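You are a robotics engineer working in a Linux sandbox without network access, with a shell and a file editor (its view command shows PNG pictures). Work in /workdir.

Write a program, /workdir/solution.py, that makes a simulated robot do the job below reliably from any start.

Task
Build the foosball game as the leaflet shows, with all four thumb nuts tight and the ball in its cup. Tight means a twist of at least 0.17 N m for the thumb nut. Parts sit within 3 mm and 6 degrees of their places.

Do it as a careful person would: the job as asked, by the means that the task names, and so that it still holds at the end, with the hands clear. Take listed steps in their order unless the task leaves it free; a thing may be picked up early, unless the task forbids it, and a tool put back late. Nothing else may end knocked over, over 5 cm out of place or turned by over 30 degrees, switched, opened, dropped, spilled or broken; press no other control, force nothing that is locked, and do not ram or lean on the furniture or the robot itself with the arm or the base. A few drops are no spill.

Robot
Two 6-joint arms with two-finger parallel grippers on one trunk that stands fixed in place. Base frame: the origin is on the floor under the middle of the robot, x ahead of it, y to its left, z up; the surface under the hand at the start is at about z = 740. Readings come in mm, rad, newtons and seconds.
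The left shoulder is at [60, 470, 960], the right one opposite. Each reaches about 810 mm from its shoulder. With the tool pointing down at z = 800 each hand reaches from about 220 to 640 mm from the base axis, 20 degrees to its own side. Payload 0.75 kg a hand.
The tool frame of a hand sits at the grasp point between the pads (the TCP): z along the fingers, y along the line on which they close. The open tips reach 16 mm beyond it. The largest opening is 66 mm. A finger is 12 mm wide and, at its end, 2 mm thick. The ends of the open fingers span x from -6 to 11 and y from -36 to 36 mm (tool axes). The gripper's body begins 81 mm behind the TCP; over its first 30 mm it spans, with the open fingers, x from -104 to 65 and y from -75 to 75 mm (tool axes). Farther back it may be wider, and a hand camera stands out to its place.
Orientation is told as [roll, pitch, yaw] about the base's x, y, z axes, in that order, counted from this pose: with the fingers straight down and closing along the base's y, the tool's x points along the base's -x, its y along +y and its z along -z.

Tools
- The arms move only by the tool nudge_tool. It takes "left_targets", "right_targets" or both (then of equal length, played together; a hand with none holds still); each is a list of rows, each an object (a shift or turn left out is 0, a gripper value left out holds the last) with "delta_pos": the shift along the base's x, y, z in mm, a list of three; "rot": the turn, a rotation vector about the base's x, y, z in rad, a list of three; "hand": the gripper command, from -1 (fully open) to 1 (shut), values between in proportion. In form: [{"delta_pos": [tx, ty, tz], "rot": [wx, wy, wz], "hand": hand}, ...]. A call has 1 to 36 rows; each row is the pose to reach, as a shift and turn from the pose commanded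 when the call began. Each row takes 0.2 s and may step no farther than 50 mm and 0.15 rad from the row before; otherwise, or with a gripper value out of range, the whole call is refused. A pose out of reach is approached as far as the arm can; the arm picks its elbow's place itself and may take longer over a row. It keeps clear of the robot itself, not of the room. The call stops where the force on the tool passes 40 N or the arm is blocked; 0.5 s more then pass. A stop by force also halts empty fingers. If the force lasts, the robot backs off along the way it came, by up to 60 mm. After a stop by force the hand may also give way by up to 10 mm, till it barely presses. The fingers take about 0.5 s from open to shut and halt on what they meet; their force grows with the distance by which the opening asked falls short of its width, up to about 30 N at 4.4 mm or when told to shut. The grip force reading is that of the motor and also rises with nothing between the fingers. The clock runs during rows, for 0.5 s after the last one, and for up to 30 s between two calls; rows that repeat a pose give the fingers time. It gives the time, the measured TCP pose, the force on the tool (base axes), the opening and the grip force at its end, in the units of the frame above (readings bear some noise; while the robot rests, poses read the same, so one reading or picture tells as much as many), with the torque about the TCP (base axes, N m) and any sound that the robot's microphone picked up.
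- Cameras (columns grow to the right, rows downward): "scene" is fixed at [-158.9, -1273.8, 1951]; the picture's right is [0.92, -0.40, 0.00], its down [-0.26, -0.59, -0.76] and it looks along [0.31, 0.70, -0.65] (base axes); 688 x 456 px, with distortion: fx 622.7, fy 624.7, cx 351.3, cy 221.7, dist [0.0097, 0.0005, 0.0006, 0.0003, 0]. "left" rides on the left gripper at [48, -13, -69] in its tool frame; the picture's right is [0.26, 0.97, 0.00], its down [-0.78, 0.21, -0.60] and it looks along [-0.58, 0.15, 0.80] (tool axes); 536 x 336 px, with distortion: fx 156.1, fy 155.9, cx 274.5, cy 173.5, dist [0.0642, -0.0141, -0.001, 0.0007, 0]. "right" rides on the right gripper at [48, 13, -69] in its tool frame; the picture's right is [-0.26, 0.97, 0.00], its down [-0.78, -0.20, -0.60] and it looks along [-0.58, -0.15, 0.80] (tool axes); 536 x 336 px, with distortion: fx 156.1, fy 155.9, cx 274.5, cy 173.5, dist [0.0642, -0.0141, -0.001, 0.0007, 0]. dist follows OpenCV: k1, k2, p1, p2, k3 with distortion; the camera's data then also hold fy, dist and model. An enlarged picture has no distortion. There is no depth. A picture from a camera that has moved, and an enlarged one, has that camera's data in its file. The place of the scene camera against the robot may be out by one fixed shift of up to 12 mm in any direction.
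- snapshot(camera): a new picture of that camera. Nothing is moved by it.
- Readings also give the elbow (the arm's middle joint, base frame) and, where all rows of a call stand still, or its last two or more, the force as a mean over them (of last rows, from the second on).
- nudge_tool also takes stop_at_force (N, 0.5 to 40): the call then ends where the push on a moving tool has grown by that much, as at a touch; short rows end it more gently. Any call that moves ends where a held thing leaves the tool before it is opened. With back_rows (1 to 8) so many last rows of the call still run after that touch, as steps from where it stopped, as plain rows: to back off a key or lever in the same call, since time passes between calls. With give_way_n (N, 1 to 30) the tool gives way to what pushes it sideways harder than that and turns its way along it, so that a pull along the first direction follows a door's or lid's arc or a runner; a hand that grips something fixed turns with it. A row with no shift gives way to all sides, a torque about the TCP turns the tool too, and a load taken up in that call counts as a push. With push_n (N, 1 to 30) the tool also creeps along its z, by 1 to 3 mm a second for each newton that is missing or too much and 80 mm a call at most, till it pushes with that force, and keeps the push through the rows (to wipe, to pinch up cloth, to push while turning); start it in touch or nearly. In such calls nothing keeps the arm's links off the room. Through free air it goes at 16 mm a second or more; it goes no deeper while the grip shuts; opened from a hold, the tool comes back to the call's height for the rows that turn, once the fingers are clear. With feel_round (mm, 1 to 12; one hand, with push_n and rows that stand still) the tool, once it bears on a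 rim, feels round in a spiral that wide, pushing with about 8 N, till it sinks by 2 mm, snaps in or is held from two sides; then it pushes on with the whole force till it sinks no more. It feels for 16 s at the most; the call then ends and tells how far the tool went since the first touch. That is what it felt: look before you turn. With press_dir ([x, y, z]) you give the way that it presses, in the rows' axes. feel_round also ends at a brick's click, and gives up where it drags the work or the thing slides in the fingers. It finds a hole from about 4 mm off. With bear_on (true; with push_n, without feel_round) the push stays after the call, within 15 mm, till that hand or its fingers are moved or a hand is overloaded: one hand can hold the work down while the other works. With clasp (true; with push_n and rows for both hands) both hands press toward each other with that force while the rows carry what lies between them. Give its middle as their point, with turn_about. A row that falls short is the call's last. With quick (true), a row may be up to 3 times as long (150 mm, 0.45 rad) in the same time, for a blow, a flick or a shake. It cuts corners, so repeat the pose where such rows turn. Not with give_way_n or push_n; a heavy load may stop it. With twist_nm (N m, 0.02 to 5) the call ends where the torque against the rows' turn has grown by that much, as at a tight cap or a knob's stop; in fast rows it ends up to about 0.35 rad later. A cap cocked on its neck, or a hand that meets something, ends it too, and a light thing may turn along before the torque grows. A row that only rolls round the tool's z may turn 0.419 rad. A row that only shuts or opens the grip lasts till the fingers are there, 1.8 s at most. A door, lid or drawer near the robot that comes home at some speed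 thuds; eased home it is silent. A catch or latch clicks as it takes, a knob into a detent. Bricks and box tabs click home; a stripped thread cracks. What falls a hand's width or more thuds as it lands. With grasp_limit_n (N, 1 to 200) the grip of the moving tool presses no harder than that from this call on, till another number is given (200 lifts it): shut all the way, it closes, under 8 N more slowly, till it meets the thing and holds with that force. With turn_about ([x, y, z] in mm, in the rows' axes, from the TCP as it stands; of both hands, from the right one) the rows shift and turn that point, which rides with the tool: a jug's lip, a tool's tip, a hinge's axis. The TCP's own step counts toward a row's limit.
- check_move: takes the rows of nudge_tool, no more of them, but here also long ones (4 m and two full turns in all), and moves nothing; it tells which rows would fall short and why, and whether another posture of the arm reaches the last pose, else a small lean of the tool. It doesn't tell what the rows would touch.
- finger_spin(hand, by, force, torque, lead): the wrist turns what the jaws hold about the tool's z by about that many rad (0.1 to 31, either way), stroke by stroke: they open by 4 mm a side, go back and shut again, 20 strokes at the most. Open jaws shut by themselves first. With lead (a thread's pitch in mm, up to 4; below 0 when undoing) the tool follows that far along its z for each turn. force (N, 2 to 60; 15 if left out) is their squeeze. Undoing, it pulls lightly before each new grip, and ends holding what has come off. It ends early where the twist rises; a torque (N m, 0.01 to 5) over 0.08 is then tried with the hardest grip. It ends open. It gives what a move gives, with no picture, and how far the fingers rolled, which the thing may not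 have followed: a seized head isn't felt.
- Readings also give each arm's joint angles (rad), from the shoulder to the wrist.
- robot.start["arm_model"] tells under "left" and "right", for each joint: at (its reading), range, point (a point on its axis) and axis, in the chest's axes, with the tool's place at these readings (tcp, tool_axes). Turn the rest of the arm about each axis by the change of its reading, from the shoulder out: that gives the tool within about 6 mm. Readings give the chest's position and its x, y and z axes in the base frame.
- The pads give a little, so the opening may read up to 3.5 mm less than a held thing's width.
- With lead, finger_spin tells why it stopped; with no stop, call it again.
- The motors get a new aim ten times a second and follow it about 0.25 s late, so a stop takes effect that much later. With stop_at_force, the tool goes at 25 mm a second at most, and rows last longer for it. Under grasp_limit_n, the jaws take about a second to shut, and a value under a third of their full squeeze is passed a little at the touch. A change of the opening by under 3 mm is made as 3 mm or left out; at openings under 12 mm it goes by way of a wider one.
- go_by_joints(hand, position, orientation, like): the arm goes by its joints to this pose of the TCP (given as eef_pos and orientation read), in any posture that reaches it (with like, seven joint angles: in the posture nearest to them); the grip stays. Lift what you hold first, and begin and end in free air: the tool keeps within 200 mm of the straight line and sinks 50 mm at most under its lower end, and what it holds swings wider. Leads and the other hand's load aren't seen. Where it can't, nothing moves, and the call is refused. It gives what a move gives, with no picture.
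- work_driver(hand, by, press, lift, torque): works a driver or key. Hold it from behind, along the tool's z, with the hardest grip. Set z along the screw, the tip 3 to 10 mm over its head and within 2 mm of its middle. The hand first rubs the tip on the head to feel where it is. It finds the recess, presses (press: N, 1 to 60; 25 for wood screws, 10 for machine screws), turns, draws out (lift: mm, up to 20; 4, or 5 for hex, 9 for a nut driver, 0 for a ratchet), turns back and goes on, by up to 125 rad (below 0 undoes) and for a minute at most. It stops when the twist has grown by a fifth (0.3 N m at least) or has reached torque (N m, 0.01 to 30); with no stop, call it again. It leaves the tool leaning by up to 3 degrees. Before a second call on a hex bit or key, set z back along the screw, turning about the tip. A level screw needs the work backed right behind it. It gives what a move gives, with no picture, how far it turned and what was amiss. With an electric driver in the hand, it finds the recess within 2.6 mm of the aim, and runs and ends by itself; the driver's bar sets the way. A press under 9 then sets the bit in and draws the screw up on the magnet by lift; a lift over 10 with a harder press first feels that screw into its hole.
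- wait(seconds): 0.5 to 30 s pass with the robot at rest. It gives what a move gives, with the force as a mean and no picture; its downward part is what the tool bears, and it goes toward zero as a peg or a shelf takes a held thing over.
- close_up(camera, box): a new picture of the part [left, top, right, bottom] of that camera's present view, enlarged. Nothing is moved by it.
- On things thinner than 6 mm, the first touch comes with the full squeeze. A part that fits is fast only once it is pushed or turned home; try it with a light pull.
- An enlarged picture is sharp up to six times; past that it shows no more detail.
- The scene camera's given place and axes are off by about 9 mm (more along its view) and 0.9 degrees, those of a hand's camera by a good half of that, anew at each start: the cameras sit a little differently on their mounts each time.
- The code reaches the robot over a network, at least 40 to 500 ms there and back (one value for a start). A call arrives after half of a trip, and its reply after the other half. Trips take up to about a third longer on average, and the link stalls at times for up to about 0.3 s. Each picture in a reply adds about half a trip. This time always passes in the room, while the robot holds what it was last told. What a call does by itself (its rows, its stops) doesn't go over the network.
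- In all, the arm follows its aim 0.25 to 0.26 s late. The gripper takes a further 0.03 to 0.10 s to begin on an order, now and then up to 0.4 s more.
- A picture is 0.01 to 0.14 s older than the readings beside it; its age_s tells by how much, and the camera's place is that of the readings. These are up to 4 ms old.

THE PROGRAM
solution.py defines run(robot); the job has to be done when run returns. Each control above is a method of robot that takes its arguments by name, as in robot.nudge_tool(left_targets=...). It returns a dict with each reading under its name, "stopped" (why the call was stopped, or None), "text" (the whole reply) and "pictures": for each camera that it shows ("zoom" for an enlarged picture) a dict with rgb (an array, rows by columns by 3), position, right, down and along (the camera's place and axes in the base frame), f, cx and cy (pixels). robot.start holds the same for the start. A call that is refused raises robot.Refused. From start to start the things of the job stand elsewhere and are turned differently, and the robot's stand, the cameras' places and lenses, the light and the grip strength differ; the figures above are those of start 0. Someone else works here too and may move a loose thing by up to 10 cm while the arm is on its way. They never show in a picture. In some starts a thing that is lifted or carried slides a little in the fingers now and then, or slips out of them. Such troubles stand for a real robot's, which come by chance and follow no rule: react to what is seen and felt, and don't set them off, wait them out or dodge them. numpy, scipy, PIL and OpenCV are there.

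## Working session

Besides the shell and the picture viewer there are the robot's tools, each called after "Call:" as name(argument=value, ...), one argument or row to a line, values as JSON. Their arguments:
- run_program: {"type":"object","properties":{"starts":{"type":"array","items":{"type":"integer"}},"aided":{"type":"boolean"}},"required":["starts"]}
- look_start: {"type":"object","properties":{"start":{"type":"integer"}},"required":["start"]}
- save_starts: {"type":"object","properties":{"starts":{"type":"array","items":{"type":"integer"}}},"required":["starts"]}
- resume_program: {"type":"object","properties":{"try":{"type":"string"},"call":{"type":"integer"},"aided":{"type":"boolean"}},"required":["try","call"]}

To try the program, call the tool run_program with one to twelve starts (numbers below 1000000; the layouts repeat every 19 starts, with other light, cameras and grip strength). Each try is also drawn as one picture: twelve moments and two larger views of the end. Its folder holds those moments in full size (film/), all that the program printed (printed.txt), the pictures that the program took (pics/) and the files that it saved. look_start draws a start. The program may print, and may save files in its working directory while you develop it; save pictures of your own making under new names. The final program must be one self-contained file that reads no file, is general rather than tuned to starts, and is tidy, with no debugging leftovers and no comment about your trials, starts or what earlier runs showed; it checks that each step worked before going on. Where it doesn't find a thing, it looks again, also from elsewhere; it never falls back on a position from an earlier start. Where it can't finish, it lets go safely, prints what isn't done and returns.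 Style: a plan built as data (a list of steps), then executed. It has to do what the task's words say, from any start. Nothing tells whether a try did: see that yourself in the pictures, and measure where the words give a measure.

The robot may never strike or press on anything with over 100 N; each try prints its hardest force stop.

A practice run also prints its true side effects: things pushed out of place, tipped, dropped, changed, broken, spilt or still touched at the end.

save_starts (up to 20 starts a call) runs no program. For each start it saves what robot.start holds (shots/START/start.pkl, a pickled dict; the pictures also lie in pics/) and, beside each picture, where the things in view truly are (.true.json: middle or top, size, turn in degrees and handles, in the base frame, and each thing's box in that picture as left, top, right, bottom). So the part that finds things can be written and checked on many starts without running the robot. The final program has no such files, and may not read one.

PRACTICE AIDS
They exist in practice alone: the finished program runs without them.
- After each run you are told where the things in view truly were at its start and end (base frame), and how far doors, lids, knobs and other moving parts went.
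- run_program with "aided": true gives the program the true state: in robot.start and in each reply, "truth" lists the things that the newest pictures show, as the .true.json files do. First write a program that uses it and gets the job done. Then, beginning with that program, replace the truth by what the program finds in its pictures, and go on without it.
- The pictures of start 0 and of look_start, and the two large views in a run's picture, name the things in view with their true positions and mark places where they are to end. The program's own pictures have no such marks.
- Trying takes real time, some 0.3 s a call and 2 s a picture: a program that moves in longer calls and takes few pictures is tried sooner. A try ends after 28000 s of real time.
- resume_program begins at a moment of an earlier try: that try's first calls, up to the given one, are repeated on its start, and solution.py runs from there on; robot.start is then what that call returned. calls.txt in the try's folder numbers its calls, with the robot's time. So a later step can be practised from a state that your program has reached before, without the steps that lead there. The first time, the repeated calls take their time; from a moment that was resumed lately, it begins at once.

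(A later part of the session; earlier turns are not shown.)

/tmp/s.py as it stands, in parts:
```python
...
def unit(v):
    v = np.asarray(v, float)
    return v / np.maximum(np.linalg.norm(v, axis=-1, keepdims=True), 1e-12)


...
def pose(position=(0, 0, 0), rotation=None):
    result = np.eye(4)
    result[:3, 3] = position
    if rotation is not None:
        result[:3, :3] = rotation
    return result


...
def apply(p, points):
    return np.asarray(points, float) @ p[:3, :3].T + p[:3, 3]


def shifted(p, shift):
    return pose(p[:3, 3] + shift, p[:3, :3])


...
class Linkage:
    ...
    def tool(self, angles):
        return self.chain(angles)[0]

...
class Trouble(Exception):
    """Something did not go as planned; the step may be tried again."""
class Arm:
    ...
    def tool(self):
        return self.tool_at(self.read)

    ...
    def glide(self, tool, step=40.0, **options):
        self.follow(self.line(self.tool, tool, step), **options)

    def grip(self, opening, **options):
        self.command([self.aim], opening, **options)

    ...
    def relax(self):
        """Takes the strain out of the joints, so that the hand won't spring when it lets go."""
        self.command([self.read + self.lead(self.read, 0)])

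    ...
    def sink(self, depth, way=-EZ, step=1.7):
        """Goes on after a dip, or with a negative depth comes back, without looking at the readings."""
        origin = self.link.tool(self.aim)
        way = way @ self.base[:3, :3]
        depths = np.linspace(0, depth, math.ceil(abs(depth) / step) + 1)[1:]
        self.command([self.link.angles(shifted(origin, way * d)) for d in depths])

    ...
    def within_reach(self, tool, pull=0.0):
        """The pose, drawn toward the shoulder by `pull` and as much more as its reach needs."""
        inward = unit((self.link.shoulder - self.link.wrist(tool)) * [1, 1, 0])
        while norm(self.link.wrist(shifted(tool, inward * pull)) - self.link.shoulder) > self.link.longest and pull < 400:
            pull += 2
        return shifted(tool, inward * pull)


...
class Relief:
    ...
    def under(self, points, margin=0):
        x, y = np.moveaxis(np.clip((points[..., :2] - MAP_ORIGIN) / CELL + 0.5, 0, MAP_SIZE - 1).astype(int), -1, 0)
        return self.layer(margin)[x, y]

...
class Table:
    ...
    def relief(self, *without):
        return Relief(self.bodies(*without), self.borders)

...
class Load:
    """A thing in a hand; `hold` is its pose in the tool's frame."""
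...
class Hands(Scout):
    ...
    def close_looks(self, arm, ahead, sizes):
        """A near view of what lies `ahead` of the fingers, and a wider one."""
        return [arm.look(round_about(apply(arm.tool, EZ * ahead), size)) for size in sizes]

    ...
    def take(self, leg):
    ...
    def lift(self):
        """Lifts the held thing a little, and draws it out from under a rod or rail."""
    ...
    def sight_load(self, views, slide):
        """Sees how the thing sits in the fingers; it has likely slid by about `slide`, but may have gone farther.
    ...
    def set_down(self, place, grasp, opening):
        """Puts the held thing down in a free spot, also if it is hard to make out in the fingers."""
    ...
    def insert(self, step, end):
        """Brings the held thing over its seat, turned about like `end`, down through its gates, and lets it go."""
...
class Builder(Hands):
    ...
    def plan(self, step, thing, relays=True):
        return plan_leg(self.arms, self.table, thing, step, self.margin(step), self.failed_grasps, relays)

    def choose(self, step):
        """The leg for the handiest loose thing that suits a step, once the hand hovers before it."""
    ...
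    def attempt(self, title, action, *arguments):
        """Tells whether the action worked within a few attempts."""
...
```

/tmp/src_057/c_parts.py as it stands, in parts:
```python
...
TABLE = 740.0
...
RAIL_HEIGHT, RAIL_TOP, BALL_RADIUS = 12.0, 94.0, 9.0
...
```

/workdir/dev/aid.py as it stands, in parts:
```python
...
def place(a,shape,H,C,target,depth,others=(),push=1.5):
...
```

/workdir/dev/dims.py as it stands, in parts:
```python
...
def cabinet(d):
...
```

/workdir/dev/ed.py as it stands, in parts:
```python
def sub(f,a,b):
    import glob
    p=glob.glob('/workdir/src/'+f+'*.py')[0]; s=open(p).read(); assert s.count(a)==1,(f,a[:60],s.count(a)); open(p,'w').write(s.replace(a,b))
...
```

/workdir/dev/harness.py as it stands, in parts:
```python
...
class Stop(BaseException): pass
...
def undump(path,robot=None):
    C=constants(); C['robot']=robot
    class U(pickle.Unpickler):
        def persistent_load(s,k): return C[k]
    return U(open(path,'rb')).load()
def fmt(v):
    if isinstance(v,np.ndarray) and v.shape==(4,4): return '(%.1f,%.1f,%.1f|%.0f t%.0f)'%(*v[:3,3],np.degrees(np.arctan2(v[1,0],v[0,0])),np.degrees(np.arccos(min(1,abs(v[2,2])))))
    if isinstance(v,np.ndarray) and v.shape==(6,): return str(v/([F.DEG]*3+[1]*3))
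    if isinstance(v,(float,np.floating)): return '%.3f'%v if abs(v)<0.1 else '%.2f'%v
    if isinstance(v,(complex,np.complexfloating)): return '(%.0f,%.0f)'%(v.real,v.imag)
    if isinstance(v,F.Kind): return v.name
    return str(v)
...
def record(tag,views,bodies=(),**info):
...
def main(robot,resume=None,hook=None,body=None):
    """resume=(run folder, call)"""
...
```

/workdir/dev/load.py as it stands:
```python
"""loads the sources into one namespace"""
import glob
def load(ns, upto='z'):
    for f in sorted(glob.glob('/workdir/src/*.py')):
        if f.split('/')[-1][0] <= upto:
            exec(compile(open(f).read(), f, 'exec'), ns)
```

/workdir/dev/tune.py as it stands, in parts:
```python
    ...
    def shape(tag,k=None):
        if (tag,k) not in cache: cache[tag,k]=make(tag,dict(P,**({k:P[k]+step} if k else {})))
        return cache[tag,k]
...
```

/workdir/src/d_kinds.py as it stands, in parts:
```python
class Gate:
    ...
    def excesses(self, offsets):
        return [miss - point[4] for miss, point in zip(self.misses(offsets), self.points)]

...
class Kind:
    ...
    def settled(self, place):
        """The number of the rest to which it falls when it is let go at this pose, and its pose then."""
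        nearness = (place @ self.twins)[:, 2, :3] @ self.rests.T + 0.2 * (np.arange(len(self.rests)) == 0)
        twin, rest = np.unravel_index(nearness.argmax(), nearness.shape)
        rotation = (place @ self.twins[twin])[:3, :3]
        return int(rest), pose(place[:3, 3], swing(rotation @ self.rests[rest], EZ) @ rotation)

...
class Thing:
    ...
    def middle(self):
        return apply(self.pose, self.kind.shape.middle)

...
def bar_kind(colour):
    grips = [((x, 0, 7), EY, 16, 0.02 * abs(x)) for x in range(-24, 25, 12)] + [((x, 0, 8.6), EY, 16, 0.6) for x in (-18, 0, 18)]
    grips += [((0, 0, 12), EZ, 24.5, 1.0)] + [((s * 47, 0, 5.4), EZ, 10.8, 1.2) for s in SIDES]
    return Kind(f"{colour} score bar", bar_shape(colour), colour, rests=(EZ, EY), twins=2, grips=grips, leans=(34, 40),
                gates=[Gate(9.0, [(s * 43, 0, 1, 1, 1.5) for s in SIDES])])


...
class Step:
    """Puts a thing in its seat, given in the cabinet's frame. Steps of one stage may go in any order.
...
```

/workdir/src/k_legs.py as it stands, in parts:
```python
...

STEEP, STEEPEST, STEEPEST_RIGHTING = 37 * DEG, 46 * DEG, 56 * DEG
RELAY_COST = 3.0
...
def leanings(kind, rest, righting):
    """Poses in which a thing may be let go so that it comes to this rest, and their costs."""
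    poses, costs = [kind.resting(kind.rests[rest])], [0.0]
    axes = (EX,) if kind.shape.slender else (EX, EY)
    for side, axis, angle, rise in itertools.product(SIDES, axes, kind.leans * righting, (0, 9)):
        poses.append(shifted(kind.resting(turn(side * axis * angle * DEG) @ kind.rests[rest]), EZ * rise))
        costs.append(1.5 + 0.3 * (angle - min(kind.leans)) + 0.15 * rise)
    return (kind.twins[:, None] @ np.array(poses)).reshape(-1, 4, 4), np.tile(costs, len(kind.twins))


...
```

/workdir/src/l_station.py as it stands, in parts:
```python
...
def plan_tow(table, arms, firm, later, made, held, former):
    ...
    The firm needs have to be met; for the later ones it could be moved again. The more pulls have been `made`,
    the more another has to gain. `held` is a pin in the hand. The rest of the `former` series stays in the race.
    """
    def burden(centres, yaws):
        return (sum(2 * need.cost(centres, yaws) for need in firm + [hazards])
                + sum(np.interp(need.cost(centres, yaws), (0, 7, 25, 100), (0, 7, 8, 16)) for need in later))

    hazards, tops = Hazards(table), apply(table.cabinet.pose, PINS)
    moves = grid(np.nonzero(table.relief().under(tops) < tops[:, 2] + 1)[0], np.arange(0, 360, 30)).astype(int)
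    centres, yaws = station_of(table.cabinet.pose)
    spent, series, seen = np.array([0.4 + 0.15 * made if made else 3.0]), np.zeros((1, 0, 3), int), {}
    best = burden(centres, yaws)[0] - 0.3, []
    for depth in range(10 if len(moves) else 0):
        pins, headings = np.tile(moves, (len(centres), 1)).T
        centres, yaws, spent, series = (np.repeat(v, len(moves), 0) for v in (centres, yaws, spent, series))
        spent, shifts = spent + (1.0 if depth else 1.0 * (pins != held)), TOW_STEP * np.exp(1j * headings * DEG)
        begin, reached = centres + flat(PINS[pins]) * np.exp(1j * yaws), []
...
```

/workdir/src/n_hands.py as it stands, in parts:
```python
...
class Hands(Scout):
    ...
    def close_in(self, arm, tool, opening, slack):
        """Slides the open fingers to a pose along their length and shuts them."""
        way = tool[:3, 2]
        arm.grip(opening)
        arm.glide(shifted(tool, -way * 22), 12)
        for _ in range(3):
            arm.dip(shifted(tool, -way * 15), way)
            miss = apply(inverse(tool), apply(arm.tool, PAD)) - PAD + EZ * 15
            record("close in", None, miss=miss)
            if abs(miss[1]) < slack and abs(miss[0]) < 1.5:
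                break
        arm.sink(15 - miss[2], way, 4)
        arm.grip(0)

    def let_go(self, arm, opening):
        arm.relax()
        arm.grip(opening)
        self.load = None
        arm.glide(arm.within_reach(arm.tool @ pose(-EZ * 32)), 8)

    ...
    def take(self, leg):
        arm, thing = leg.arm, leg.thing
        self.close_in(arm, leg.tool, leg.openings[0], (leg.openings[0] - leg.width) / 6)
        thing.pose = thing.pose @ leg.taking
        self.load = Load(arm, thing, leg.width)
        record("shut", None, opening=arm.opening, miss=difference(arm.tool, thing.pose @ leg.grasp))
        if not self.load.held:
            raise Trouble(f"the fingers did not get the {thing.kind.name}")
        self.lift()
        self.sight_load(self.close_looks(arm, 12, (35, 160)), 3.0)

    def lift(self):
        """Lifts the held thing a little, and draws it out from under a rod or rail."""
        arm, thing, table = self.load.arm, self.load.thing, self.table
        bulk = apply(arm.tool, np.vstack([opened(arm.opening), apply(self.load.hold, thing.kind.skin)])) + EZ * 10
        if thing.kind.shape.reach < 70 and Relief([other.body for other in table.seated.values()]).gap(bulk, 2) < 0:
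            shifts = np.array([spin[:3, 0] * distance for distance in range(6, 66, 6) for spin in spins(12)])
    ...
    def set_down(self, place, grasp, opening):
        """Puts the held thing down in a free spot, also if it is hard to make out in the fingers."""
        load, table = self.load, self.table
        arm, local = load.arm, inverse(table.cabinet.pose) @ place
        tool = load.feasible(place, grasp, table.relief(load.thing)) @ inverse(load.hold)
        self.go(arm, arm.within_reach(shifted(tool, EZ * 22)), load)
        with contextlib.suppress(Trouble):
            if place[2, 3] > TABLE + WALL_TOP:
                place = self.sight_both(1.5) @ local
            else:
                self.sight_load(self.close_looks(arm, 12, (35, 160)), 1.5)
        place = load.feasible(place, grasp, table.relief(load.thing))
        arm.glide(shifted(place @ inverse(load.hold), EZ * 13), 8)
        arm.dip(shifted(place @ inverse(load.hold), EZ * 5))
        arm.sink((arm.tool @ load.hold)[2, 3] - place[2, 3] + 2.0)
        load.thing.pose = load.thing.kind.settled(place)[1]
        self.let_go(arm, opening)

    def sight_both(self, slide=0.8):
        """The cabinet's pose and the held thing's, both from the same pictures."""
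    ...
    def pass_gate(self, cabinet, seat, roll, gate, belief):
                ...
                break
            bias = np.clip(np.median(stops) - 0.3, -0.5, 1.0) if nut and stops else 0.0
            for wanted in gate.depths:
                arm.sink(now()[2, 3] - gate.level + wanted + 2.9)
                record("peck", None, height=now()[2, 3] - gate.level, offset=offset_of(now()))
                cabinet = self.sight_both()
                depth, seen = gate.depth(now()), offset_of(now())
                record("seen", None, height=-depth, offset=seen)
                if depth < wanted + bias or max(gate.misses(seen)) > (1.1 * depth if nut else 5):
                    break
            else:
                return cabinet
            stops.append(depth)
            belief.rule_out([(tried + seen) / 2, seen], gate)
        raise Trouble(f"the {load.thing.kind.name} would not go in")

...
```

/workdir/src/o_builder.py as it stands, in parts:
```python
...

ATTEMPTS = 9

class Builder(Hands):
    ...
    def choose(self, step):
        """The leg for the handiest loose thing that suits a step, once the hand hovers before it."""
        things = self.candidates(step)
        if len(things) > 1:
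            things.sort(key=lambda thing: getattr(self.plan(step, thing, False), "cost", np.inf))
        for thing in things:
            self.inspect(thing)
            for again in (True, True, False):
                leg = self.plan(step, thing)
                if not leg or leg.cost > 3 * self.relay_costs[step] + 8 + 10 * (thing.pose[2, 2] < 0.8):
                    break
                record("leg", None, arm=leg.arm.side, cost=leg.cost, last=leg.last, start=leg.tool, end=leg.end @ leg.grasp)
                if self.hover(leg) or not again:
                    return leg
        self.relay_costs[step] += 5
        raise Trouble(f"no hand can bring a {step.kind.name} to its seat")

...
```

```bash
cd /workdir; cat dev/ed.py; cat > /tmp/e1.py <<'E'
exec(open('/workdir/dev/ed.py').read())
sub('n','''    def let_go(self, arm, opening):
        arm.relax()
        arm.grip(opening)
        self.load = None
''','''    def shut_higher(self, arm, opening, widest):
        """Takes a new grip a little higher while the fingers have got hold of something wider than expected."""
        for _ in range(3):
            if arm.opening > widest:
                arm.grip(opening)
                arm.dip(shifted(arm.tool, EZ * 2.5))
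                arm.grip(0)

    def let_go(self, arm, opening, leaning=False):
        """Opens the fingers and draws them back; from under a leaning thing they first go out level."""
        arm.relax()
        arm.grip(opening)
        self.load = None
        if leaning:
            arm.glide(arm.within_reach(shifted(arm.tool, EZ * 2 - 15 * unit(arm.tool[:3, 2] * (1, 1, 0)))), 3)
''')
sub('n','''        thing.pose = thing.pose @ leg.taking
        self.load = Load(arm, thing, leg.width)
''','''        if thing.middle[2] > TABLE + RAIL_TOP:
            self.shut_higher(arm, leg.openings[0], leg.width)
        thing.pose = thing.pose @ leg.taking
        self.load, grasped = Load(arm, thing, leg.width), arm.tool
''')
sub('n','''        self.lift()
        self.sight_load(self.close_looks(arm, 12, (35, 160)), 3.0)
''','''        self.lift()
        record("lifted", None, rise=arm.tool[2, 3] - grasped[2, 3])
        if arm.tool[2, 3] < grasped[2, 3] + 18:
            arm.glide(grasped, 6, free=False)
            self.let_go(arm, leg.openings[0])
            raise Trouble(f"the {thing.kind.name} does not come free")
        self.sight_load(self.close_looks(arm, 12, (35, 160)), 3.0)
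''')
sub('n','''        self.let_go(arm, opening)

    def sight_both''','''        self.let_go(arm, opening, (load.thing.pose[2, :3] @ place[2, :3]) < math.cos(25 * DEG))

    def sight_both''')
sub('n','''        for _ in range(3):
            if arm.opening > 8:
                arm.grip(17)
                arm.dip(shifted(arm.tool, EZ * 2.5))
                arm.grip(0)
        record("pin"''','''        self.shut_higher(arm, 17, 8)
        record("pin"''')
sub('n','''                if depth < wanted + bias or max''','''                if max(gate.excesses(seen)) < 0.25:
                    wanted = min(wanted, 4.5)
                if depth < wanted + bias or max''')
sub('l','table.relief().under(tops) <','table.relief().under(tops, 4) <')
sub('o','ATTEMPTS = 9','ATTEMPTS = 12')
sub('o','self.relay_costs[step] += 5','self.relay_costs[step] += 8')
sub('k','37 * DEG, 46 * DEG, 56 * DEG','37 * DEG, 46 * DEG, 60 * DEG')
sub('k','kind.leans * righting, (0, 9)):','kind.leans * righting, (0, 4.5, 9)):')
sub('k','+ 0.15 * rise)','+ 0.04 * rise ** 2)')
sub('d','leans=(34, 40)','leans=(31, 34, 37)')
E
python3 /tmp/e1.py; grep -n "STEEPEST_RIGHTING" src/*; grep -n "PIN_TOP\|STUD_TOP" src/c_parts.py
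```

```text
def sub(f,a,b):
    import glob
    p=glob.glob('/workdir/src/'+f+'*.py')[0]; s=open(p).read(); assert s.count(a)==1,(f,a[:60],s.count(a)); open(p,'w').write(s.replace(a,b))
def between(f,a,b,new):
    import glob
    p=glob.glob('/workdir/src/'+f+'*.py')[0]; s=open(p).read(); assert s.count(a)==1,(f,a,s.count(a)); i=s.index(a); j=s.index(b,i+1) if b else len(s); open(p,'w').write(s[:i]+new+s[j:])
src/k_legs.py:5:STEEP, STEEPEST, STEEPEST_RIGHTING = 37 * DEG, 46 * DEG, 60 * DEG
src/k_legs.py:25:        if (kind.rests @ fingers).min() > -math.cos(STEEPEST_RIGHTING):
src/k_legs.py:153:    steepest = STEEPEST_RIGHTING if righting else STEEPEST
src/n_hands.py:22:        return Ends(self.arm, Grasps([inverse(self.hold)], [self.width], [0]), poses, costs, relief, steepest=STEEPEST_RIGHTING)
8:STUD, STUD_TOP, PIN_TOP = (70.0, 79.0), 103.0, 91.0
39:                       cylinder("steel", stud + EZ * (top - 1), stud + EZ * STUD_TOP, 3.05, 1.0),
40:                       cylinder("brass", (s * 141, t * 43, top - 1), (s * 141, t * 43, PIN_TOP), 2.55, 2.0)]
```

```bash
cd /workdir; cat > /tmp/e2.py <<'E'
exec(open('/workdir/dev/ed.py').read())
sub('n','''        self.let_go(arm, opening, (load.thing.pose[2, :3] @ place[2, :3]) < math.cos(25 * DEG))
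''','''        self.let_go(arm, opening, abs(arm.tool[2, 1]) > 0.65)
''')
sub('n','''    def let_go(self, arm, opening, leaning=False):
        """Opens the fingers and draws them back; from under a leaning thing they first go out level."""''','''    def let_go(self, arm, opening, underneath=False):
        """Opens the fingers and draws them back; if one is underneath the thing, they first go out level."""''')
sub('n','        if leaning:\n','        if underneath:\n')
E
python3 /tmp/e2.py
cat > solution.py <<'E'
import sys; sys.path.insert(0,'/workdir/dev')
import harness as H, builtins, numpy as np
F=H.F
F.print=lambda t: builtins.print(t[:110])
def body(b):
    b.attempt("prep", b.prepare)
    step=[s for s in F.PLAN if s.title=='blue score bar'][0]
    def one():
        leg=b.choose(step)
        side=leg.thing.pose[2,2]<0.8
        builtins.print('bar on side',side, H.fmt(leg.thing.pose), 'end',H.fmt(leg.end), H.fmt(leg.end@leg.grasp))
        if side:
            b.take(leg); b.set_down(leg.end, leg.grasp, leg.openings[1])
        else:
            # lay it on its side again: take it with the tool leaning about the bar's length and let it fall over
            raise H.Stop()
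    for i in range(5): b.attempt('bar',one)
def run(robot): H.main(robot,body=body)
E
for s in 53 72; do grep -h "score bar" runs/05[67]_start$s/log.txt | head -4 | cut -c1-150; done; cat runs/057_start72/printed.txt | tail -5; ls runs/057_start72
```

```text
c61 t119 found kind=blue score bar quality=0.80 pose=(593.0,-356.0,749.3|-1 t83)
c61 t119 found kind=red score bar quality=0.76 pose=(480.0,-336.5,747.1|-86 t2)
c898 t1614 found kind=red score bar quality=0.83 pose=(480.0,-337.1,745.3|-86 t5)
c898 t1614 found kind=blue score bar quality=0.79 pose=(577.7,-355.3,747.3|-1 t90)
c61 t105 found kind=blue score bar quality=0.76 pose=(578.5,-355.5,749.2|-1 t84)
c61 t105 found kind=red score bar quality=0.68 pose=(482.1,-336.1,746.5|-86 t6)
c515 t830 found kind=red score bar quality=0.76 pose=(483.3,-336.9,741.8|95 t7)
c515 t830 found kind=blue score bar quality=0.71 pose=(582.6,-355.4,742.3|-3 t85)
blue score bar: the fingers did not get the blue score bar
blue score bar: the blue score bar does not get nearer to its seat
stopped
done 13
calls 2516 t 3849 cpu 544
calls.txt
ck1218.pkl
ck1404.pkl
ck1581.pkl
ck185.pkl
ck1900.pkl
ck2055.pkl
ck2096.pkl
ck61.pkl
ck764.pkl
ck807.pkl
ck848.pkl
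ck888.pkl
ck927.pkl
ck975.pkl
film
film.png
log.txt
pics
printed.txt
rec
solution.py
```

Call:
run_program(
  starts=[15,34,53,72],
)

```text
start 15: the program ran to its end; ended at 1164 s after 577 calls; force stops 0; side effects: none; picture: runs/058_start15/film.png
truly, at the start (base frame, mm): foosball cabinet middle [480.0, 50.0, 791.0], turned 0.0 degrees; red keeper rod middle [450.0, 500.0, 787.0], turned -98.0 degrees; blue forward rod middle [488.0, 441.0, 787.0], turned 82.0 degrees; red forward rod middle [436.0, 396.0, 787.0], turned -98.0 degrees; blue keeper rod middle [474.0, 337.0, 787.0], turned 82.0 degrees; side rail middle [450.0, -143.0, 762.0], turned 0.0 degrees; goal middle [428.0, -240.0, 773.0], turned -90.0 degrees; red score bar middle [483.0, -336.0, 760.0], turned -177.0 degrees; side rail middle [450.0, -187.0, 762.0], turned 0.0 degrees; goal middle [428.0, -306.0, 773.0], turned -90.0 degrees; blue score bar middle [580.0, -367.0, 748.0], turned 87.0 degrees; yellow ball middle [585.0, -270.0, 758.0], turned -90.0 degrees; thumb nut middle [368.0, -352.0, 748.0], turned -158.0 degrees; thumb nut middle [548.0, -265.0, 756.0], turned 175.0 degrees; thumb nut middle [494.0, -250.0, 756.0], turned 101.0 degrees; thumb nut middle [309.0, -352.0, 748.0], turned 94.0 degrees
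truly, at the end (base frame, mm): foosball cabinet middle [480.0, 50.0, 791.0], turned 0.0 degrees; red keeper rod middle [450.0, 500.0, 787.0], turned -98.0 degrees; blue forward rod middle [488.0, 441.0, 787.0], turned 82.0 degrees; red forward rod middle [436.0, 396.0, 787.0], turned -98.0 degrees; blue keeper rod middle [474.0, 337.0, 787.0], turned 82.0 degrees; side rail middle [450.0, -143.0, 762.0], turned 0.0 degrees; goal middle [428.0, -240.0, 773.0], turned -90.0 degrees; red score bar middle [483.0, -336.0, 760.0], turned -177.0 degrees; side rail middle [450.0, -187.0, 762.0], turned 0.0 degrees; goal middle [428.0, -306.0, 773.0], turned -90.0 degrees; blue score bar middle [580.0, -367.0, 748.0], turned 87.0 degrees; yellow ball middle [585.0, -270.0, 758.0], turned -90.0 degrees; thumb nut middle [368.0, -352.0, 748.0], turned -158.0 degrees; thumb nut middle [548.0, -265.0, 756.0], turned 175.0 degrees; thumb nut middle [494.0, -250.0, 756.0], turned 101.0 degrees; thumb nut middle [309.0, -352.0, 748.0], turned 94.0 degrees
e score bar to its seat
bar: no hand can bring a blue score bar to its seat
bar: no hand can bring a blue score bar to its seat
bar: no hand can bring a blue score bar to its seat
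bar: no hand can bring a blue score bar to its seat
bar: no hand can bring a blue score bar to its seat
bar: no hand can bring a blue score bar to its seat
bar: no hand can bring a blue score bar to its seat
bar: no hand can bring a blue score bar to its seat
bar: no hand can bring a blue score bar to its seat
bar: no hand can bring a blue score bar to its seat
bar: no hand can bring a blue score bar to its seat
bar: no hand can bring a blue score bar to its seat
bar: no hand can bring a blue score bar to its seat
bar: no hand can bring a blue score bar to its seat
bar: no hand can bring a blue score bar to its seat
bar: no hand can bring a blue score bar to its seat
bar: no hand can bring a blue score bar to its seat
bar: no hand can bring a blue score bar to its seat
bar: no hand can bring a blue score bar to its seat
bar: no hand can bring a blue score bar to its seat
bar: no hand can bring a blue score bar to its seat
bar: no hand can bring a blue score bar to its seat
bar: no hand can bring a blue score bar to its seat
bar: no hand can bring a blue score bar to its seat
bar: no hand can bring a blue score bar to its seat
bar: no hand can bring a blue score bar to its seat
bar: no hand can bring a blue score bar to its seat
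bar: no hand can bring a blue score bar to its seat
bar: no hand can bring a blue score bar to its seat
bar: no hand can bring a blue score bar to its seat
bar: no hand can bring a blue score bar to its seat
bar: no hand can bring a blue score bar to its seat
bar: no hand can bring a blue score bar to its seat
bar: no hand can bring a blue score bar to its seat
bar: no hand can bring a blue score bar to its seat
bar: no hand can bring a blue score bar to its seat
bar: no hand can bring a blue score bar to its seat
bar: no hand can bring a blue score bar to its seat
bar: no hand can bring a blue score bar to its seat
bar: no hand can bring a blue score bar to its seat
bar: no hand can bring a blue score bar to its seat
bar: no hand can bring a blue score bar to its seat
bar: no hand can bring a blue score bar to its seat
bar: no hand can bring a blue score bar to its seat
bar: no hand can bring a blue score bar to its seat
bar: no hand can bring a blue score bar to its seat
bar: no hand can bring a blue score bar to its seat
done 0
calls 577 t 1163 cpu 157

start 34: the program ran to its end; ended at 1179 s after 577 calls; force stops 0; side effects: none; picture: runs/058_start34/film.png
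truly, at the start (base frame, mm): foosball cabinet middle [480.0, 50.0, 791.0], turned 0.0 degrees; red keeper rod middle [450.0, 500.0, 787.0], turned -98.0 degrees; blue forward rod middle [489.0, 441.0, 787.0], turned 82.0 degrees; red forward rod middle [436.0, 396.0, 787.0], turned -98.0 degrees; blue keeper rod middle [474.0, 337.0, 787.0], turned 82.0 degrees; side rail middle [450.0, -143.0, 762.0], turned 0.0 degrees; goal middle [428.0, -240.0, 773.0], turned -90.0 degrees; red score bar middle [483.0, -336.0, 760.0], turned -177.0 degrees; side rail middle [450.0, -187.0, 762.0], turned 0.0 degrees; goal middle [428.0, -306.0, 773.0], turned -90.0 degrees; blue score bar middle [580.0, -367.0, 748.0], turned 87.0 degrees; yellow ball middle [585.0, -270.0, 758.0], turned -90.0 degrees; thumb nut middle [368.0, -352.0, 748.0], turned -158.0 degrees; thumb nut middle [548.0, -265.0, 756.0], turned 175.0 degrees; thumb nut middle [494.0, -250.0, 756.0], turned 101.0 degrees; thumb nut middle [309.0, -352.0, 748.0], turned 94.0 degrees
truly, at the end (base frame, mm): foosball cabinet middle [480.0, 50.0, 791.0], turned 0.0 degrees; red keeper rod middle [450.0, 500.0, 787.0], turned -98.0 degrees; blue forward rod middle [489.0, 441.0, 787.0], turned 82.0 degrees; red forward rod middle [436.0, 396.0, 787.0], turned -98.0 degrees; blue keeper rod middle [474.0, 337.0, 787.0], turned 82.0 degrees; side rail middle [450.0, -143.0, 762.0], turned 0.0 degrees; goal middle [428.0, -240.0, 773.0], turned -90.0 degrees; red score bar middle [483.0, -336.0, 760.0], turned -177.0 degrees; side rail middle [450.0, -187.0, 762.0], turned 0.0 degrees; goal middle [428.0, -306.0, 773.0], turned -90.0 degrees; blue score bar middle [580.0, -367.0, 748.0], turned 87.0 degrees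; yellow ball middle [585.0, -270.0, 758.0], turned -90.0 degrees; thumb nut middle [368.0, -352.0, 748.0], turned -158.0 degrees; thumb nut middle [548.0, -265.0, 756.0], turned 175.0 degrees; thumb nut middle [494.0, -250.0, 756.0], turned 101.0 degrees; thumb nut middle [309.0, -352.0, 748.0], turned 94.0 degrees
e score bar to its seat
bar: no hand can bring a blue score bar to its seat
bar: no hand can bring a blue score bar to its seat
bar: no hand can bring a blue score bar to its seat
bar: no hand can bring a blue score bar to its seat
bar: no hand can bring a blue score bar to its seat
bar: no hand can bring a blue score bar to its seat
bar: no hand can bring a blue score bar to its seat
bar: no hand can bring a blue score bar to its seat
bar: no hand can bring a blue score bar to its seat
bar: no hand can bring a blue score bar to its seat
bar: no hand can bring a blue score bar to its seat
bar: no hand can bring a blue score bar to its seat
bar: no hand can bring a blue score bar to its seat
bar: no hand can bring a blue score bar to its seat
bar: no hand can bring a blue score bar to its seat
bar: no hand can bring a blue score bar to its seat
bar: no hand can bring a blue score bar to its seat
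bar: no hand can bring a blue score bar to its seat
bar: no hand can bring a blue score bar to its seat
bar: no hand can bring a blue score bar to its seat
bar: no hand can bring a blue score bar to its seat
bar: no hand can bring a blue score bar to its seat
bar: no hand can bring a blue score bar to its seat
bar: no hand can bring a blue score bar to its seat
bar: no hand can bring a blue score bar to its seat
bar: no hand can bring a blue score bar to its seat
bar: no hand can bring a blue score bar to its seat
bar: no hand can bring a blue score bar to its seat
bar: no hand can bring a blue score bar to its seat
bar: no hand can bring a blue score bar to its seat
bar: no hand can bring a blue score bar to its seat
bar: no hand can bring a blue score bar to its seat
bar: no hand can bring a blue score bar to its seat
bar: no hand can bring a blue score bar to its seat
bar: no hand can bring a blue score bar to its seat
bar: no hand can bring a blue score bar to its seat
bar: no hand can bring a blue score bar to its seat
bar: no hand can bring a blue score bar to its seat
bar: no hand can bring a blue score bar to its seat
bar: no hand can bring a blue score bar to its seat
bar: no hand can bring a blue score bar to its seat
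bar: no hand can bring a blue score bar to its seat
bar: no hand can bring a blue score bar to its seat
bar: no hand can bring a blue score bar to its seat
bar: no hand can bring a blue score bar to its seat
bar: no hand can bring a blue score bar to its seat
bar: no hand can bring a blue score bar to its seat
done 0
calls 577 t 1178 cpu 162

start 53: the program ran to its end; ended at 1133 s after 577 calls; force stops 0; side effects: none; picture: runs/058_start53/film.png
truly, at the start (base frame, mm): foosball cabinet middle [480.0, 50.0, 791.0], turned 0.0 degrees; red keeper rod middle [450.0, 500.0, 787.0], turned -98.0 degrees; blue forward rod middle [489.0, 441.0, 787.0], turned 82.0 degrees; red forward rod middle [436.0, 396.0, 787.0], turned -98.0 degrees; blue keeper rod middle [474.0, 337.0, 787.0], turned 82.0 degrees; side rail middle [450.0, -143.0, 762.0], turned 0.0 degrees; goal middle [428.0, -240.0, 773.0], turned -90.0 degrees; red score bar middle [483.0, -336.0, 760.0], turned -177.0 degrees; side rail middle [450.0, -187.0, 762.0], turned 0.0 degrees; goal middle [428.0, -306.0, 773.0], turned -90.0 degrees; blue score bar middle [580.0, -367.0, 748.0], turned 87.0 degrees; yellow ball middle [585.0, -270.0, 758.0], turned -90.0 degrees; thumb nut middle [368.0, -352.0, 748.0], turned -158.0 degrees; thumb nut middle [548.0, -265.0, 756.0], turned 175.0 degrees; thumb nut middle [494.0, -250.0, 756.0], turned 101.0 degrees; thumb nut middle [309.0, -352.0, 748.0], turned 94.0 degrees
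truly, at the end (base frame, mm): foosball cabinet middle [480.0, 50.0, 791.0], turned 0.0 degrees; red keeper rod middle [450.0, 500.0, 787.0], turned -98.0 degrees; blue forward rod middle [489.0, 441.0, 787.0], turned 82.0 degrees; red forward rod middle [436.0, 396.0, 787.0], turned -98.0 degrees; blue keeper rod middle [474.0, 337.0, 787.0], turned 82.0 degrees; side rail middle [450.0, -143.0, 762.0], turned 0.0 degrees; goal middle [428.0, -240.0, 773.0], turned -90.0 degrees; red score bar middle [483.0, -336.0, 760.0], turned -177.0 degrees; side rail middle [450.0, -187.0, 762.0], turned 0.0 degrees; goal middle [428.0, -306.0, 773.0], turned -90.0 degrees; blue score bar middle [580.0, -367.0, 748.0], turned 87.0 degrees; thumb nut middle [368.0, -352.0, 748.0], turned -158.0 degrees; thumb nut middle [548.0, -265.0, 756.0], turned 175.0 degrees; thumb nut middle [494.0, -250.0, 756.0], turned 101.0 degrees; thumb nut middle [309.0, -352.0, 748.0], turned 94.0 degrees; foosball parts board middle [450.0, -230.0, 748.0], turned -90.0 degrees
e score bar to its seat
bar: no hand can bring a blue score bar to its seat
bar: no hand can bring a blue score bar to its seat
bar: no hand can bring a blue score bar to its seat
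bar: no hand can bring a blue score bar to its seat
bar: no hand can bring a blue score bar to its seat
bar: no hand can bring a blue score bar to its seat
bar: no hand can bring a blue score bar to its seat
bar: no hand can bring a blue score bar to its seat
bar: no hand can bring a blue score bar to its seat
bar: no hand can bring a blue score bar to its seat
bar: no hand can bring a blue score bar to its seat
bar: no hand can bring a blue score bar to its seat
bar: no hand can bring a blue score bar to its seat
bar: no hand can bring a blue score bar to its seat
bar: no hand can bring a blue score bar to its seat
bar: no hand can bring a blue score bar to its seat
bar: no hand can bring a blue score bar to its seat
bar: no hand can bring a blue score bar to its seat
bar: no hand can bring a blue score bar to its seat
bar: no hand can bring a blue score bar to its seat
bar: no hand can bring a blue score bar to its seat
bar: no hand can bring a blue score bar to its seat
bar: no hand can bring a blue score bar to its seat
bar: no hand can bring a blue score bar to its seat
bar: no hand can bring a blue score bar to its seat
bar: no hand can bring a blue score bar to its seat
bar: no hand can bring a blue score bar to its seat
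bar: no hand can bring a blue score bar to its seat
bar: no hand can bring a blue score bar to its seat
bar: no hand can bring a blue score bar to its seat
bar: no hand can bring a blue score bar to its seat
bar: no hand can bring a blue score bar to its seat
bar: no hand can bring a blue score bar to its seat
bar: no hand can bring a blue score bar to its seat
bar: no hand can bring a blue score bar to its seat
bar: no hand can bring a blue score bar to its seat
bar: no hand can bring a blue score bar to its seat
bar: no hand can bring a blue score bar to its seat
bar: no hand can bring a blue score bar to its seat
bar: no hand can bring a blue score bar to its seat
bar: no hand can bring a blue score bar to its seat
bar: no hand can bring a blue score bar to its seat
bar: no hand can bring a blue score bar to its seat
bar: no hand can bring a blue score bar to its seat
bar: no hand can bring a blue score bar to its seat
bar: no hand can bring a blue score bar to its seat
bar: no hand can bring a blue score bar to its seat
done 0
calls 577 t 1132 cpu 163

start 72: the program ran to its end; ended at 1002 s after 577 calls; force stops 0; side effects: none; picture: runs/058_start72/film.png
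truly, at the start (base frame, mm): foosball cabinet middle [480.0, 50.0, 791.0], turned 0.0 degrees; red keeper rod middle [450.0, 500.0, 787.0], turned -98.0 degrees; blue forward rod middle [489.0, 441.0, 787.0], turned 82.0 degrees; red forward rod middle [436.0, 396.0, 787.0], turned -98.0 degrees; blue keeper rod middle [474.0, 337.0, 787.0], turned 82.0 degrees; side rail middle [450.0, -143.0, 762.0], turned 0.0 degrees; goal middle [428.0, -240.0, 773.0], turned -90.0 degrees; red score bar middle [483.0, -336.0, 760.0], turned -177.0 degrees; side rail middle [450.0, -187.0, 762.0], turned 0.0 degrees; goal middle [428.0, -306.0, 773.0], turned -90.0 degrees; blue score bar middle [580.0, -367.0, 748.0], turned 87.0 degrees; yellow ball middle [585.0, -270.0, 758.0], turned -90.0 degrees; thumb nut middle [368.0, -352.0, 748.0], turned -158.0 degrees; thumb nut middle [548.0, -265.0, 756.0], turned 175.0 degrees; thumb nut middle [494.0, -250.0, 756.0], turned 101.0 degrees; thumb nut middle [309.0, -352.0, 748.0], turned 94.0 degrees
truly, at the end (base frame, mm): foosball cabinet middle [480.0, 50.0, 791.0], turned 0.0 degrees; red keeper rod middle [450.0, 500.0, 787.0], turned -98.0 degrees; blue forward rod middle [489.0, 441.0, 787.0], turned 82.0 degrees; red forward rod middle [436.0, 396.0, 787.0], turned -98.0 degrees; blue keeper rod middle [474.0, 337.0, 787.0], turned 82.0 degrees; side rail middle [450.0, -143.0, 762.0], turned 0.0 degrees; goal middle [428.0, -240.0, 773.0], turned -90.0 degrees; red score bar middle [483.0, -336.0, 760.0], turned -177.0 degrees; side rail middle [450.0, -187.0, 762.0], turned 0.0 degrees; goal middle [428.0, -306.0, 773.0], turned -90.0 degrees; blue score bar middle [580.0, -367.0, 748.0], turned 87.0 degrees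; thumb nut middle [368.0, -352.0, 748.0], turned -158.0 degrees; thumb nut middle [548.0, -265.0, 756.0], turned 175.0 degrees; thumb nut middle [494.0, -250.0, 756.0], turned 101.0 degrees; thumb nut middle [309.0, -352.0, 748.0], turned 94.0 degrees; foosball parts board middle [450.0, -230.0, 748.0], turned -90.0 degrees
e score bar to its seat
bar: no hand can bring a blue score bar to its seat
bar: no hand can bring a blue score bar to its seat
bar: no hand can bring a blue score bar to its seat
bar: no hand can bring a blue score bar to its seat
bar: no hand can bring a blue score bar to its seat
bar: no hand can bring a blue score bar to its seat
bar: no hand can bring a blue score bar to its seat
bar: no hand can bring a blue score bar to its seat
bar: no hand can bring a blue score bar to its seat
bar: no hand can bring a blue score bar to its seat
bar: no hand can bring a blue score bar to its seat
bar: no hand can bring a blue score bar to its seat
bar: no hand can bring a blue score bar to its seat
bar: no hand can bring a blue score bar to its seat
bar: no hand can bring a blue score bar to its seat
bar: no hand can bring a blue score bar to its seat
bar: no hand can bring a blue score bar to its seat
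bar: no hand can bring a blue score bar to its seat
bar: no hand can bring a blue score bar to its seat
bar: no hand can bring a blue score bar to its seat
bar: no hand can bring a blue score bar to its seat
bar: no hand can bring a blue score bar to its seat
bar: no hand can bring a blue score bar to its seat
bar: no hand can bring a blue score bar to its seat
bar: no hand can bring a blue score bar to its seat
bar: no hand can bring a blue score bar to its seat
bar: no hand can bring a blue score bar to its seat
bar: no hand can bring a blue score bar to its seat
bar: no hand can bring a blue score bar to its seat
bar: no hand can bring a blue score bar to its seat
bar: no hand can bring a blue score bar to its seat
bar: no hand can bring a blue score bar to its seat
bar: no hand can bring a blue score bar to its seat
bar: no hand can bring a blue score bar to its seat
bar: no hand can bring a blue score bar to its seat
bar: no hand can bring a blue score bar to its seat
bar: no hand can bring a blue score bar to its seat
bar: no hand can bring a blue score bar to its seat
bar: no hand can bring a blue score bar to its seat
bar: no hand can bring a blue score bar to its seat
bar: no hand can bring a blue score bar to its seat
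bar: no hand can bring a blue score bar to its seat
bar: no hand can bring a blue score bar to its seat
bar: no hand can bring a blue score bar to its seat
bar: no hand can bring a blue score bar to its seat
bar: no hand can bring a blue score bar to its seat
bar: no hand can bring a blue score bar to its seat
done 0
calls 577 t 1002 cpu 156
```

```bash
cd /workdir; cat > dev/t_right.py <<'E'
import sys; sys.path.insert(0,'/workdir/dev')
import harness as H, numpy as np, time
F=H.F; F.record=lambda *a,**k:None
for run,ck in (('057_start72',2096),('057_start72',61)):
    b=H.undump('/workdir/runs/%s/ck%d.pkl'%(run,ck))
    step=[s for s in F.PLAN if s.title=='blue score bar'][0]
    thing=[t for t in b.table.loose if t.kind is step.kind][0]
    thing.pose=thing.kind.settled(thing.pose)[1]; thing.pose=F.shifted(thing.pose,F.EZ*(740-F.apply(thing.pose,thing.kind.shape.corners)[:,2].min()))
    print(ck,H.fmt(thing.pose),'cab',H.fmt(b.table.cabinet.pose),b.table.borders,[ (t.kind.name,H.fmt(t.pose)) for t in b.table.fixtures])
    b.tries[step]=1; t=time.time(); leg=b.plan(step,thing)
    if leg: print(leg.arm.side,leg.cost,H.fmt(leg.tool),'end',H.fmt(leg.end),H.fmt(leg.end@leg.grasp),leg.width,leg.openings,'low',F.apply(leg.end,thing.kind.shape.corners)[:,2].min(),'grasp',leg.grasp[:3,3],time.time()-t)
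    else: print(None)
E
python3 dev/t_right.py
```

```text
2096 (576.8,-355.5,748.0|-1 t90) cab (358.6,111.7,740.0|91 t0) [array([  1.  ,   0.01, 239.19]), array([   0.  ,    1.  , -510.45]), array([  -0.  ,   -1.  , -637.86])] [('leaflet', '(717.7,-37.0,741.4|12 t0)'), ('rack', '(460.0,422.0,734.9|-9 t1)'), ('tray', '(447.7,-231.6,738.9|-0 t0)')]
right 17.741058050153907 (579.4,-367.5,759.5|179 t0) end (270.0,-189.0,749.3|-89 t37) (272.0,-191.7,765.8|91 t53) 24.5 (np.float64(35.5), np.float64(29.5)) low 744.5 grasp [ 2.7 11.5 12. ] 2.5667355060577393
61 (578.5,-355.5,748.0|-1 t90) cab (479.0,63.5,740.0|1 t0) [array([  1.  ,   0.01, 239.19]), array([   0.  ,    1.  , -510.45]), array([  -0.  ,   -1.  , -637.86])] [('leaflet', '(717.7,-37.0,741.4|12 t0)'), ('rack', '(459.7,417.5,740.6|-9 t1)'), ('tray', '(448.0,-231.4,739.2|0 t0)')]
None
```

```bash
cd /workdir; cat > /tmp/e3.py <<'E'
exec(open('/workdir/dev/ed.py').read())
sub('n','''        arm.sink((arm.tool @ load.hold)[2, 3] - place[2, 3] + 2.0)
        load.thing.pose = load.thing.kind.settled(place)[1]
        self.let_go(arm, opening, abs(arm.tool[2, 1]) > 0.65)
''','''        underneath = abs(arm.tool[2, 1]) > 0.65
        arm.sink((arm.tool @ load.hold)[2, 3] - place[2, 3] + (5 if underneath else 2))
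        record("down", None, at=arm.tool @ load.hold, place=place, opening=opening)
        load.thing.pose = load.thing.kind.settled(place)[1]
        self.let_go(arm, opening, underneath)
''')
E
python3 /tmp/e3.py
cat > solution.py <<'E'
import sys; sys.path.insert(0,'/workdir/dev')
import harness as H, builtins, numpy as np
F=H.F
F.print=lambda t: builtins.print(t[:110])
F.ATTEMPTS=2
def body(b):
    b.attempt("prep", b.prepare)
    step=F.Step(6,'x',F.BARS['blue'],(0,-79,F.WALL_TOP+25,0)); b.tries[step]=1; b.relay_costs[step]=3
    def one():
        leg=b.choose(step)
        side=leg.thing.pose[2,2]<0.8
        builtins.print('side',side, H.fmt(leg.end), H.fmt(leg.end@leg.grasp))
        if not side: raise H.Stop()
        b.take(leg); b.set_down(leg.end, leg.grasp, leg.openings[1])
    for i in range(4):
        if not b.attempt('bar',one): break
def run(robot): H.main(robot,body=body)
E
cat >> dev/t_right.py <<'E'
step=F.Step(6,'x',F.BARS['blue'],(0,-79,F.WALL_TOP+25,0)); b.tries[step]=1; b.relay_costs[step]=3
leg=b.plan(step,thing); print(leg.cost,H.fmt(leg.end),H.fmt(leg.end@leg.grasp))
E
python3 dev/t_right.py | tail -1
```

```text
13.33352 (529.0,-448.0,749.0|-179 t34) (479.4,-455.0,759.9|1 t56)
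```

Call:
run_program(
  starts=[34,53,72],
)

```text
start 34: the program ran to its end; ended at 300 s after 122 calls; force stops 0; side effects: none; picture: runs/059_start34/film.png
truly, at the start (base frame, mm): foosball cabinet middle [480.0, 50.0, 791.0], turned 0.0 degrees; red keeper rod middle [450.0, 500.0, 787.0], turned -98.0 degrees; blue forward rod middle [489.0, 441.0, 787.0], turned 82.0 degrees; red forward rod middle [436.0, 396.0, 787.0], turned -98.0 degrees; blue keeper rod middle [474.0, 337.0, 787.0], turned 82.0 degrees; side rail middle [450.0, -143.0, 762.0], turned 0.0 degrees; goal middle [428.0, -240.0, 773.0], turned -90.0 degrees; red score bar middle [483.0, -336.0, 760.0], turned -177.0 degrees; side rail middle [450.0, -187.0, 762.0], turned 0.0 degrees; goal middle [428.0, -306.0, 773.0], turned -90.0 degrees; blue score bar middle [580.0, -367.0, 748.0], turned 87.0 degrees; yellow ball middle [585.0, -270.0, 758.0], turned -90.0 degrees; thumb nut middle [368.0, -352.0, 748.0], turned -158.0 degrees; thumb nut middle [548.0, -265.0, 756.0], turned 175.0 degrees; thumb nut middle [494.0, -250.0, 756.0], turned 101.0 degrees; thumb nut middle [309.0, -352.0, 748.0], turned 94.0 degrees
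truly, at the end (base frame, mm): foosball cabinet middle [480.0, 50.0, 791.0], turned 0.0 degrees; red keeper rod middle [450.0, 500.0, 787.0], turned -98.0 degrees; blue forward rod middle [489.0, 441.0, 787.0], turned 82.0 degrees; red forward rod middle [436.0, 396.0, 787.0], turned -98.0 degrees; blue keeper rod middle [474.0, 337.0, 787.0], turned 82.0 degrees; side rail middle [450.0, -143.0, 762.0], turned 0.0 degrees; goal middle [428.0, -240.0, 773.0], turned -90.0 degrees; red score bar middle [483.0, -336.0, 760.0], turned -177.0 degrees; side rail middle [450.0, -187.0, 762.0], turned 0.0 degrees; goal middle [428.0, -306.0, 773.0], turned -90.0 degrees; blue score bar middle [534.0, -450.0, 752.0], turned 97.0 degrees; yellow ball middle [585.0, -270.0, 758.0], turned -90.0 degrees; thumb nut middle [368.0, -352.0, 748.0], turned -158.0 degrees; thumb nut middle [548.0, -265.0, 756.0], turned 175.0 degrees; thumb nut middle [494.0, -250.0, 756.0], turned 101.0 degrees; thumb nut middle [309.0, -352.0, 748.0], turned 94.0 degrees
bar: the blue score bar is not as it was
side True (529.0,-441.0,748.6|-180 t31) (479.3,-445.2,757.4|0 t59)
side False (480.2,-15.9,847.0|0 t0) (457.2,-16.0,862.4|0 t18)
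stopped
done 0
calls 122 t 298 cpu 76

start 53: the program ran to its end; ended at 228 s after 100 calls; force stops 0; side effects: none; picture: runs/059_start53/film.png
truly, at the start (base frame, mm): foosball cabinet middle [480.0, 50.0, 791.0], turned 0.0 degrees; red keeper rod middle [450.0, 500.0, 787.0], turned -98.0 degrees; blue forward rod middle [489.0, 441.0, 787.0], turned 82.0 degrees; red forward rod middle [436.0, 396.0, 787.0], turned -98.0 degrees; blue keeper rod middle [474.0, 337.0, 787.0], turned 82.0 degrees; side rail middle [450.0, -143.0, 762.0], turned 0.0 degrees; goal middle [428.0, -240.0, 773.0], turned -90.0 degrees; red score bar middle [483.0, -336.0, 760.0], turned -177.0 degrees; side rail middle [450.0, -187.0, 762.0], turned 0.0 degrees; goal middle [428.0, -306.0, 773.0], turned -90.0 degrees; blue score bar middle [580.0, -367.0, 748.0], turned 87.0 degrees; yellow ball middle [585.0, -270.0, 758.0], turned -90.0 degrees; thumb nut middle [368.0, -352.0, 748.0], turned -158.0 degrees; thumb nut middle [548.0, -265.0, 756.0], turned 175.0 degrees; thumb nut middle [494.0, -250.0, 756.0], turned 101.0 degrees; thumb nut middle [309.0, -352.0, 748.0], turned 94.0 degrees
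truly, at the end (base frame, mm): foosball cabinet middle [480.0, 50.0, 791.0], turned 0.0 degrees; red keeper rod middle [450.0, 500.0, 787.0], turned -98.0 degrees; blue forward rod middle [489.0, 441.0, 787.0], turned 82.0 degrees; red forward rod middle [436.0, 396.0, 787.0], turned -98.0 degrees; blue keeper rod middle [474.0, 337.0, 787.0], turned 82.0 degrees; side rail middle [450.0, -143.0, 762.0], turned 0.0 degrees; goal middle [428.0, -240.0, 773.0], turned -90.0 degrees; red score bar middle [483.0, -336.0, 760.0], turned -177.0 degrees; side rail middle [450.0, -187.0, 762.0], turned 0.0 degrees; goal middle [428.0, -306.0, 773.0], turned -90.0 degrees; blue score bar middle [541.0, -421.0, 752.0], turned 89.0 degrees; yellow ball middle [585.0, -270.0, 758.0], turned -90.0 degrees; thumb nut middle [368.0, -352.0, 748.0], turned -158.0 degrees; thumb nut middle [548.0, -265.0, 756.0], turned 175.0 degrees; thumb nut middle [494.0, -250.0, 756.0], turned 101.0 degrees; thumb nut middle [309.0, -352.0, 748.0], turned 94.0 degrees
side True (536.0,-420.0,749.0|-180 t34) (491.7,-426.8,759.9|-180 t56)
side False (479.3,-15.5,847.0|0 t0) (456.2,-15.7,862.4|0 t18)
stopped
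done 0
calls 100 t 227 cpu 49

start 72: the program ran to its end; ended at 202 s after 98 calls; force stops 0; side effects: none; picture: runs/059_start72/film.png
truly, at the start (base frame, mm): foosball cabinet middle [480.0, 50.0, 791.0], turned 0.0 degrees; red keeper rod middle [450.0, 500.0, 787.0], turned -98.0 degrees; blue forward rod middle [489.0, 441.0, 787.0], turned 82.0 degrees; red forward rod middle [436.0, 396.0, 787.0], turned -98.0 degrees; blue keeper rod middle [474.0, 337.0, 787.0], turned 82.0 degrees; side rail middle [450.0, -143.0, 762.0], turned 0.0 degrees; goal middle [428.0, -240.0, 773.0], turned -90.0 degrees; red score bar middle [483.0, -336.0, 760.0], turned -177.0 degrees; side rail middle [450.0, -187.0, 762.0], turned 0.0 degrees; goal middle [428.0, -306.0, 773.0], turned -90.0 degrees; blue score bar middle [580.0, -367.0, 748.0], turned 87.0 degrees; yellow ball middle [585.0, -270.0, 758.0], turned -90.0 degrees; thumb nut middle [368.0, -352.0, 748.0], turned -158.0 degrees; thumb nut middle [548.0, -265.0, 756.0], turned 175.0 degrees; thumb nut middle [494.0, -250.0, 756.0], turned 101.0 degrees; thumb nut middle [309.0, -352.0, 748.0], turned 94.0 degrees
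truly, at the end (base frame, mm): foosball cabinet middle [480.0, 50.0, 791.0], turned 0.0 degrees; red keeper rod middle [450.0, 500.0, 787.0], turned -98.0 degrees; blue forward rod middle [489.0, 441.0, 787.0], turned 82.0 degrees; red forward rod middle [436.0, 396.0, 787.0], turned -98.0 degrees; blue keeper rod middle [474.0, 337.0, 787.0], turned 82.0 degrees; side rail middle [450.0, -143.0, 762.0], turned 0.0 degrees; goal middle [428.0, -240.0, 773.0], turned -90.0 degrees; red score bar middle [483.0, -336.0, 760.0], turned -177.0 degrees; side rail middle [450.0, -187.0, 762.0], turned 0.0 degrees; goal middle [428.0, -306.0, 773.0], turned -90.0 degrees; blue score bar middle [540.0, -421.0, 752.0], turned 92.0 degrees; yellow ball middle [585.0, -270.0, 758.0], turned -90.0 degrees; thumb nut middle [368.0, -352.0, 748.0], turned -158.0 degrees; thumb nut middle [548.0, -265.0, 756.0], turned 175.0 degrees; thumb nut middle [494.0, -250.0, 756.0], turned 101.0 degrees; thumb nut middle [309.0, -352.0, 748.0], turned 94.0 degrees
side True (536.0,-420.0,749.0|-180 t34) (491.8,-426.9,759.9|-180 t56)
side False (479.5,-15.8,847.0|0 t0) (450.5,-16.0,860.8|0 t18)
stopped
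done 0
calls 98 t 201 cpu 47
```

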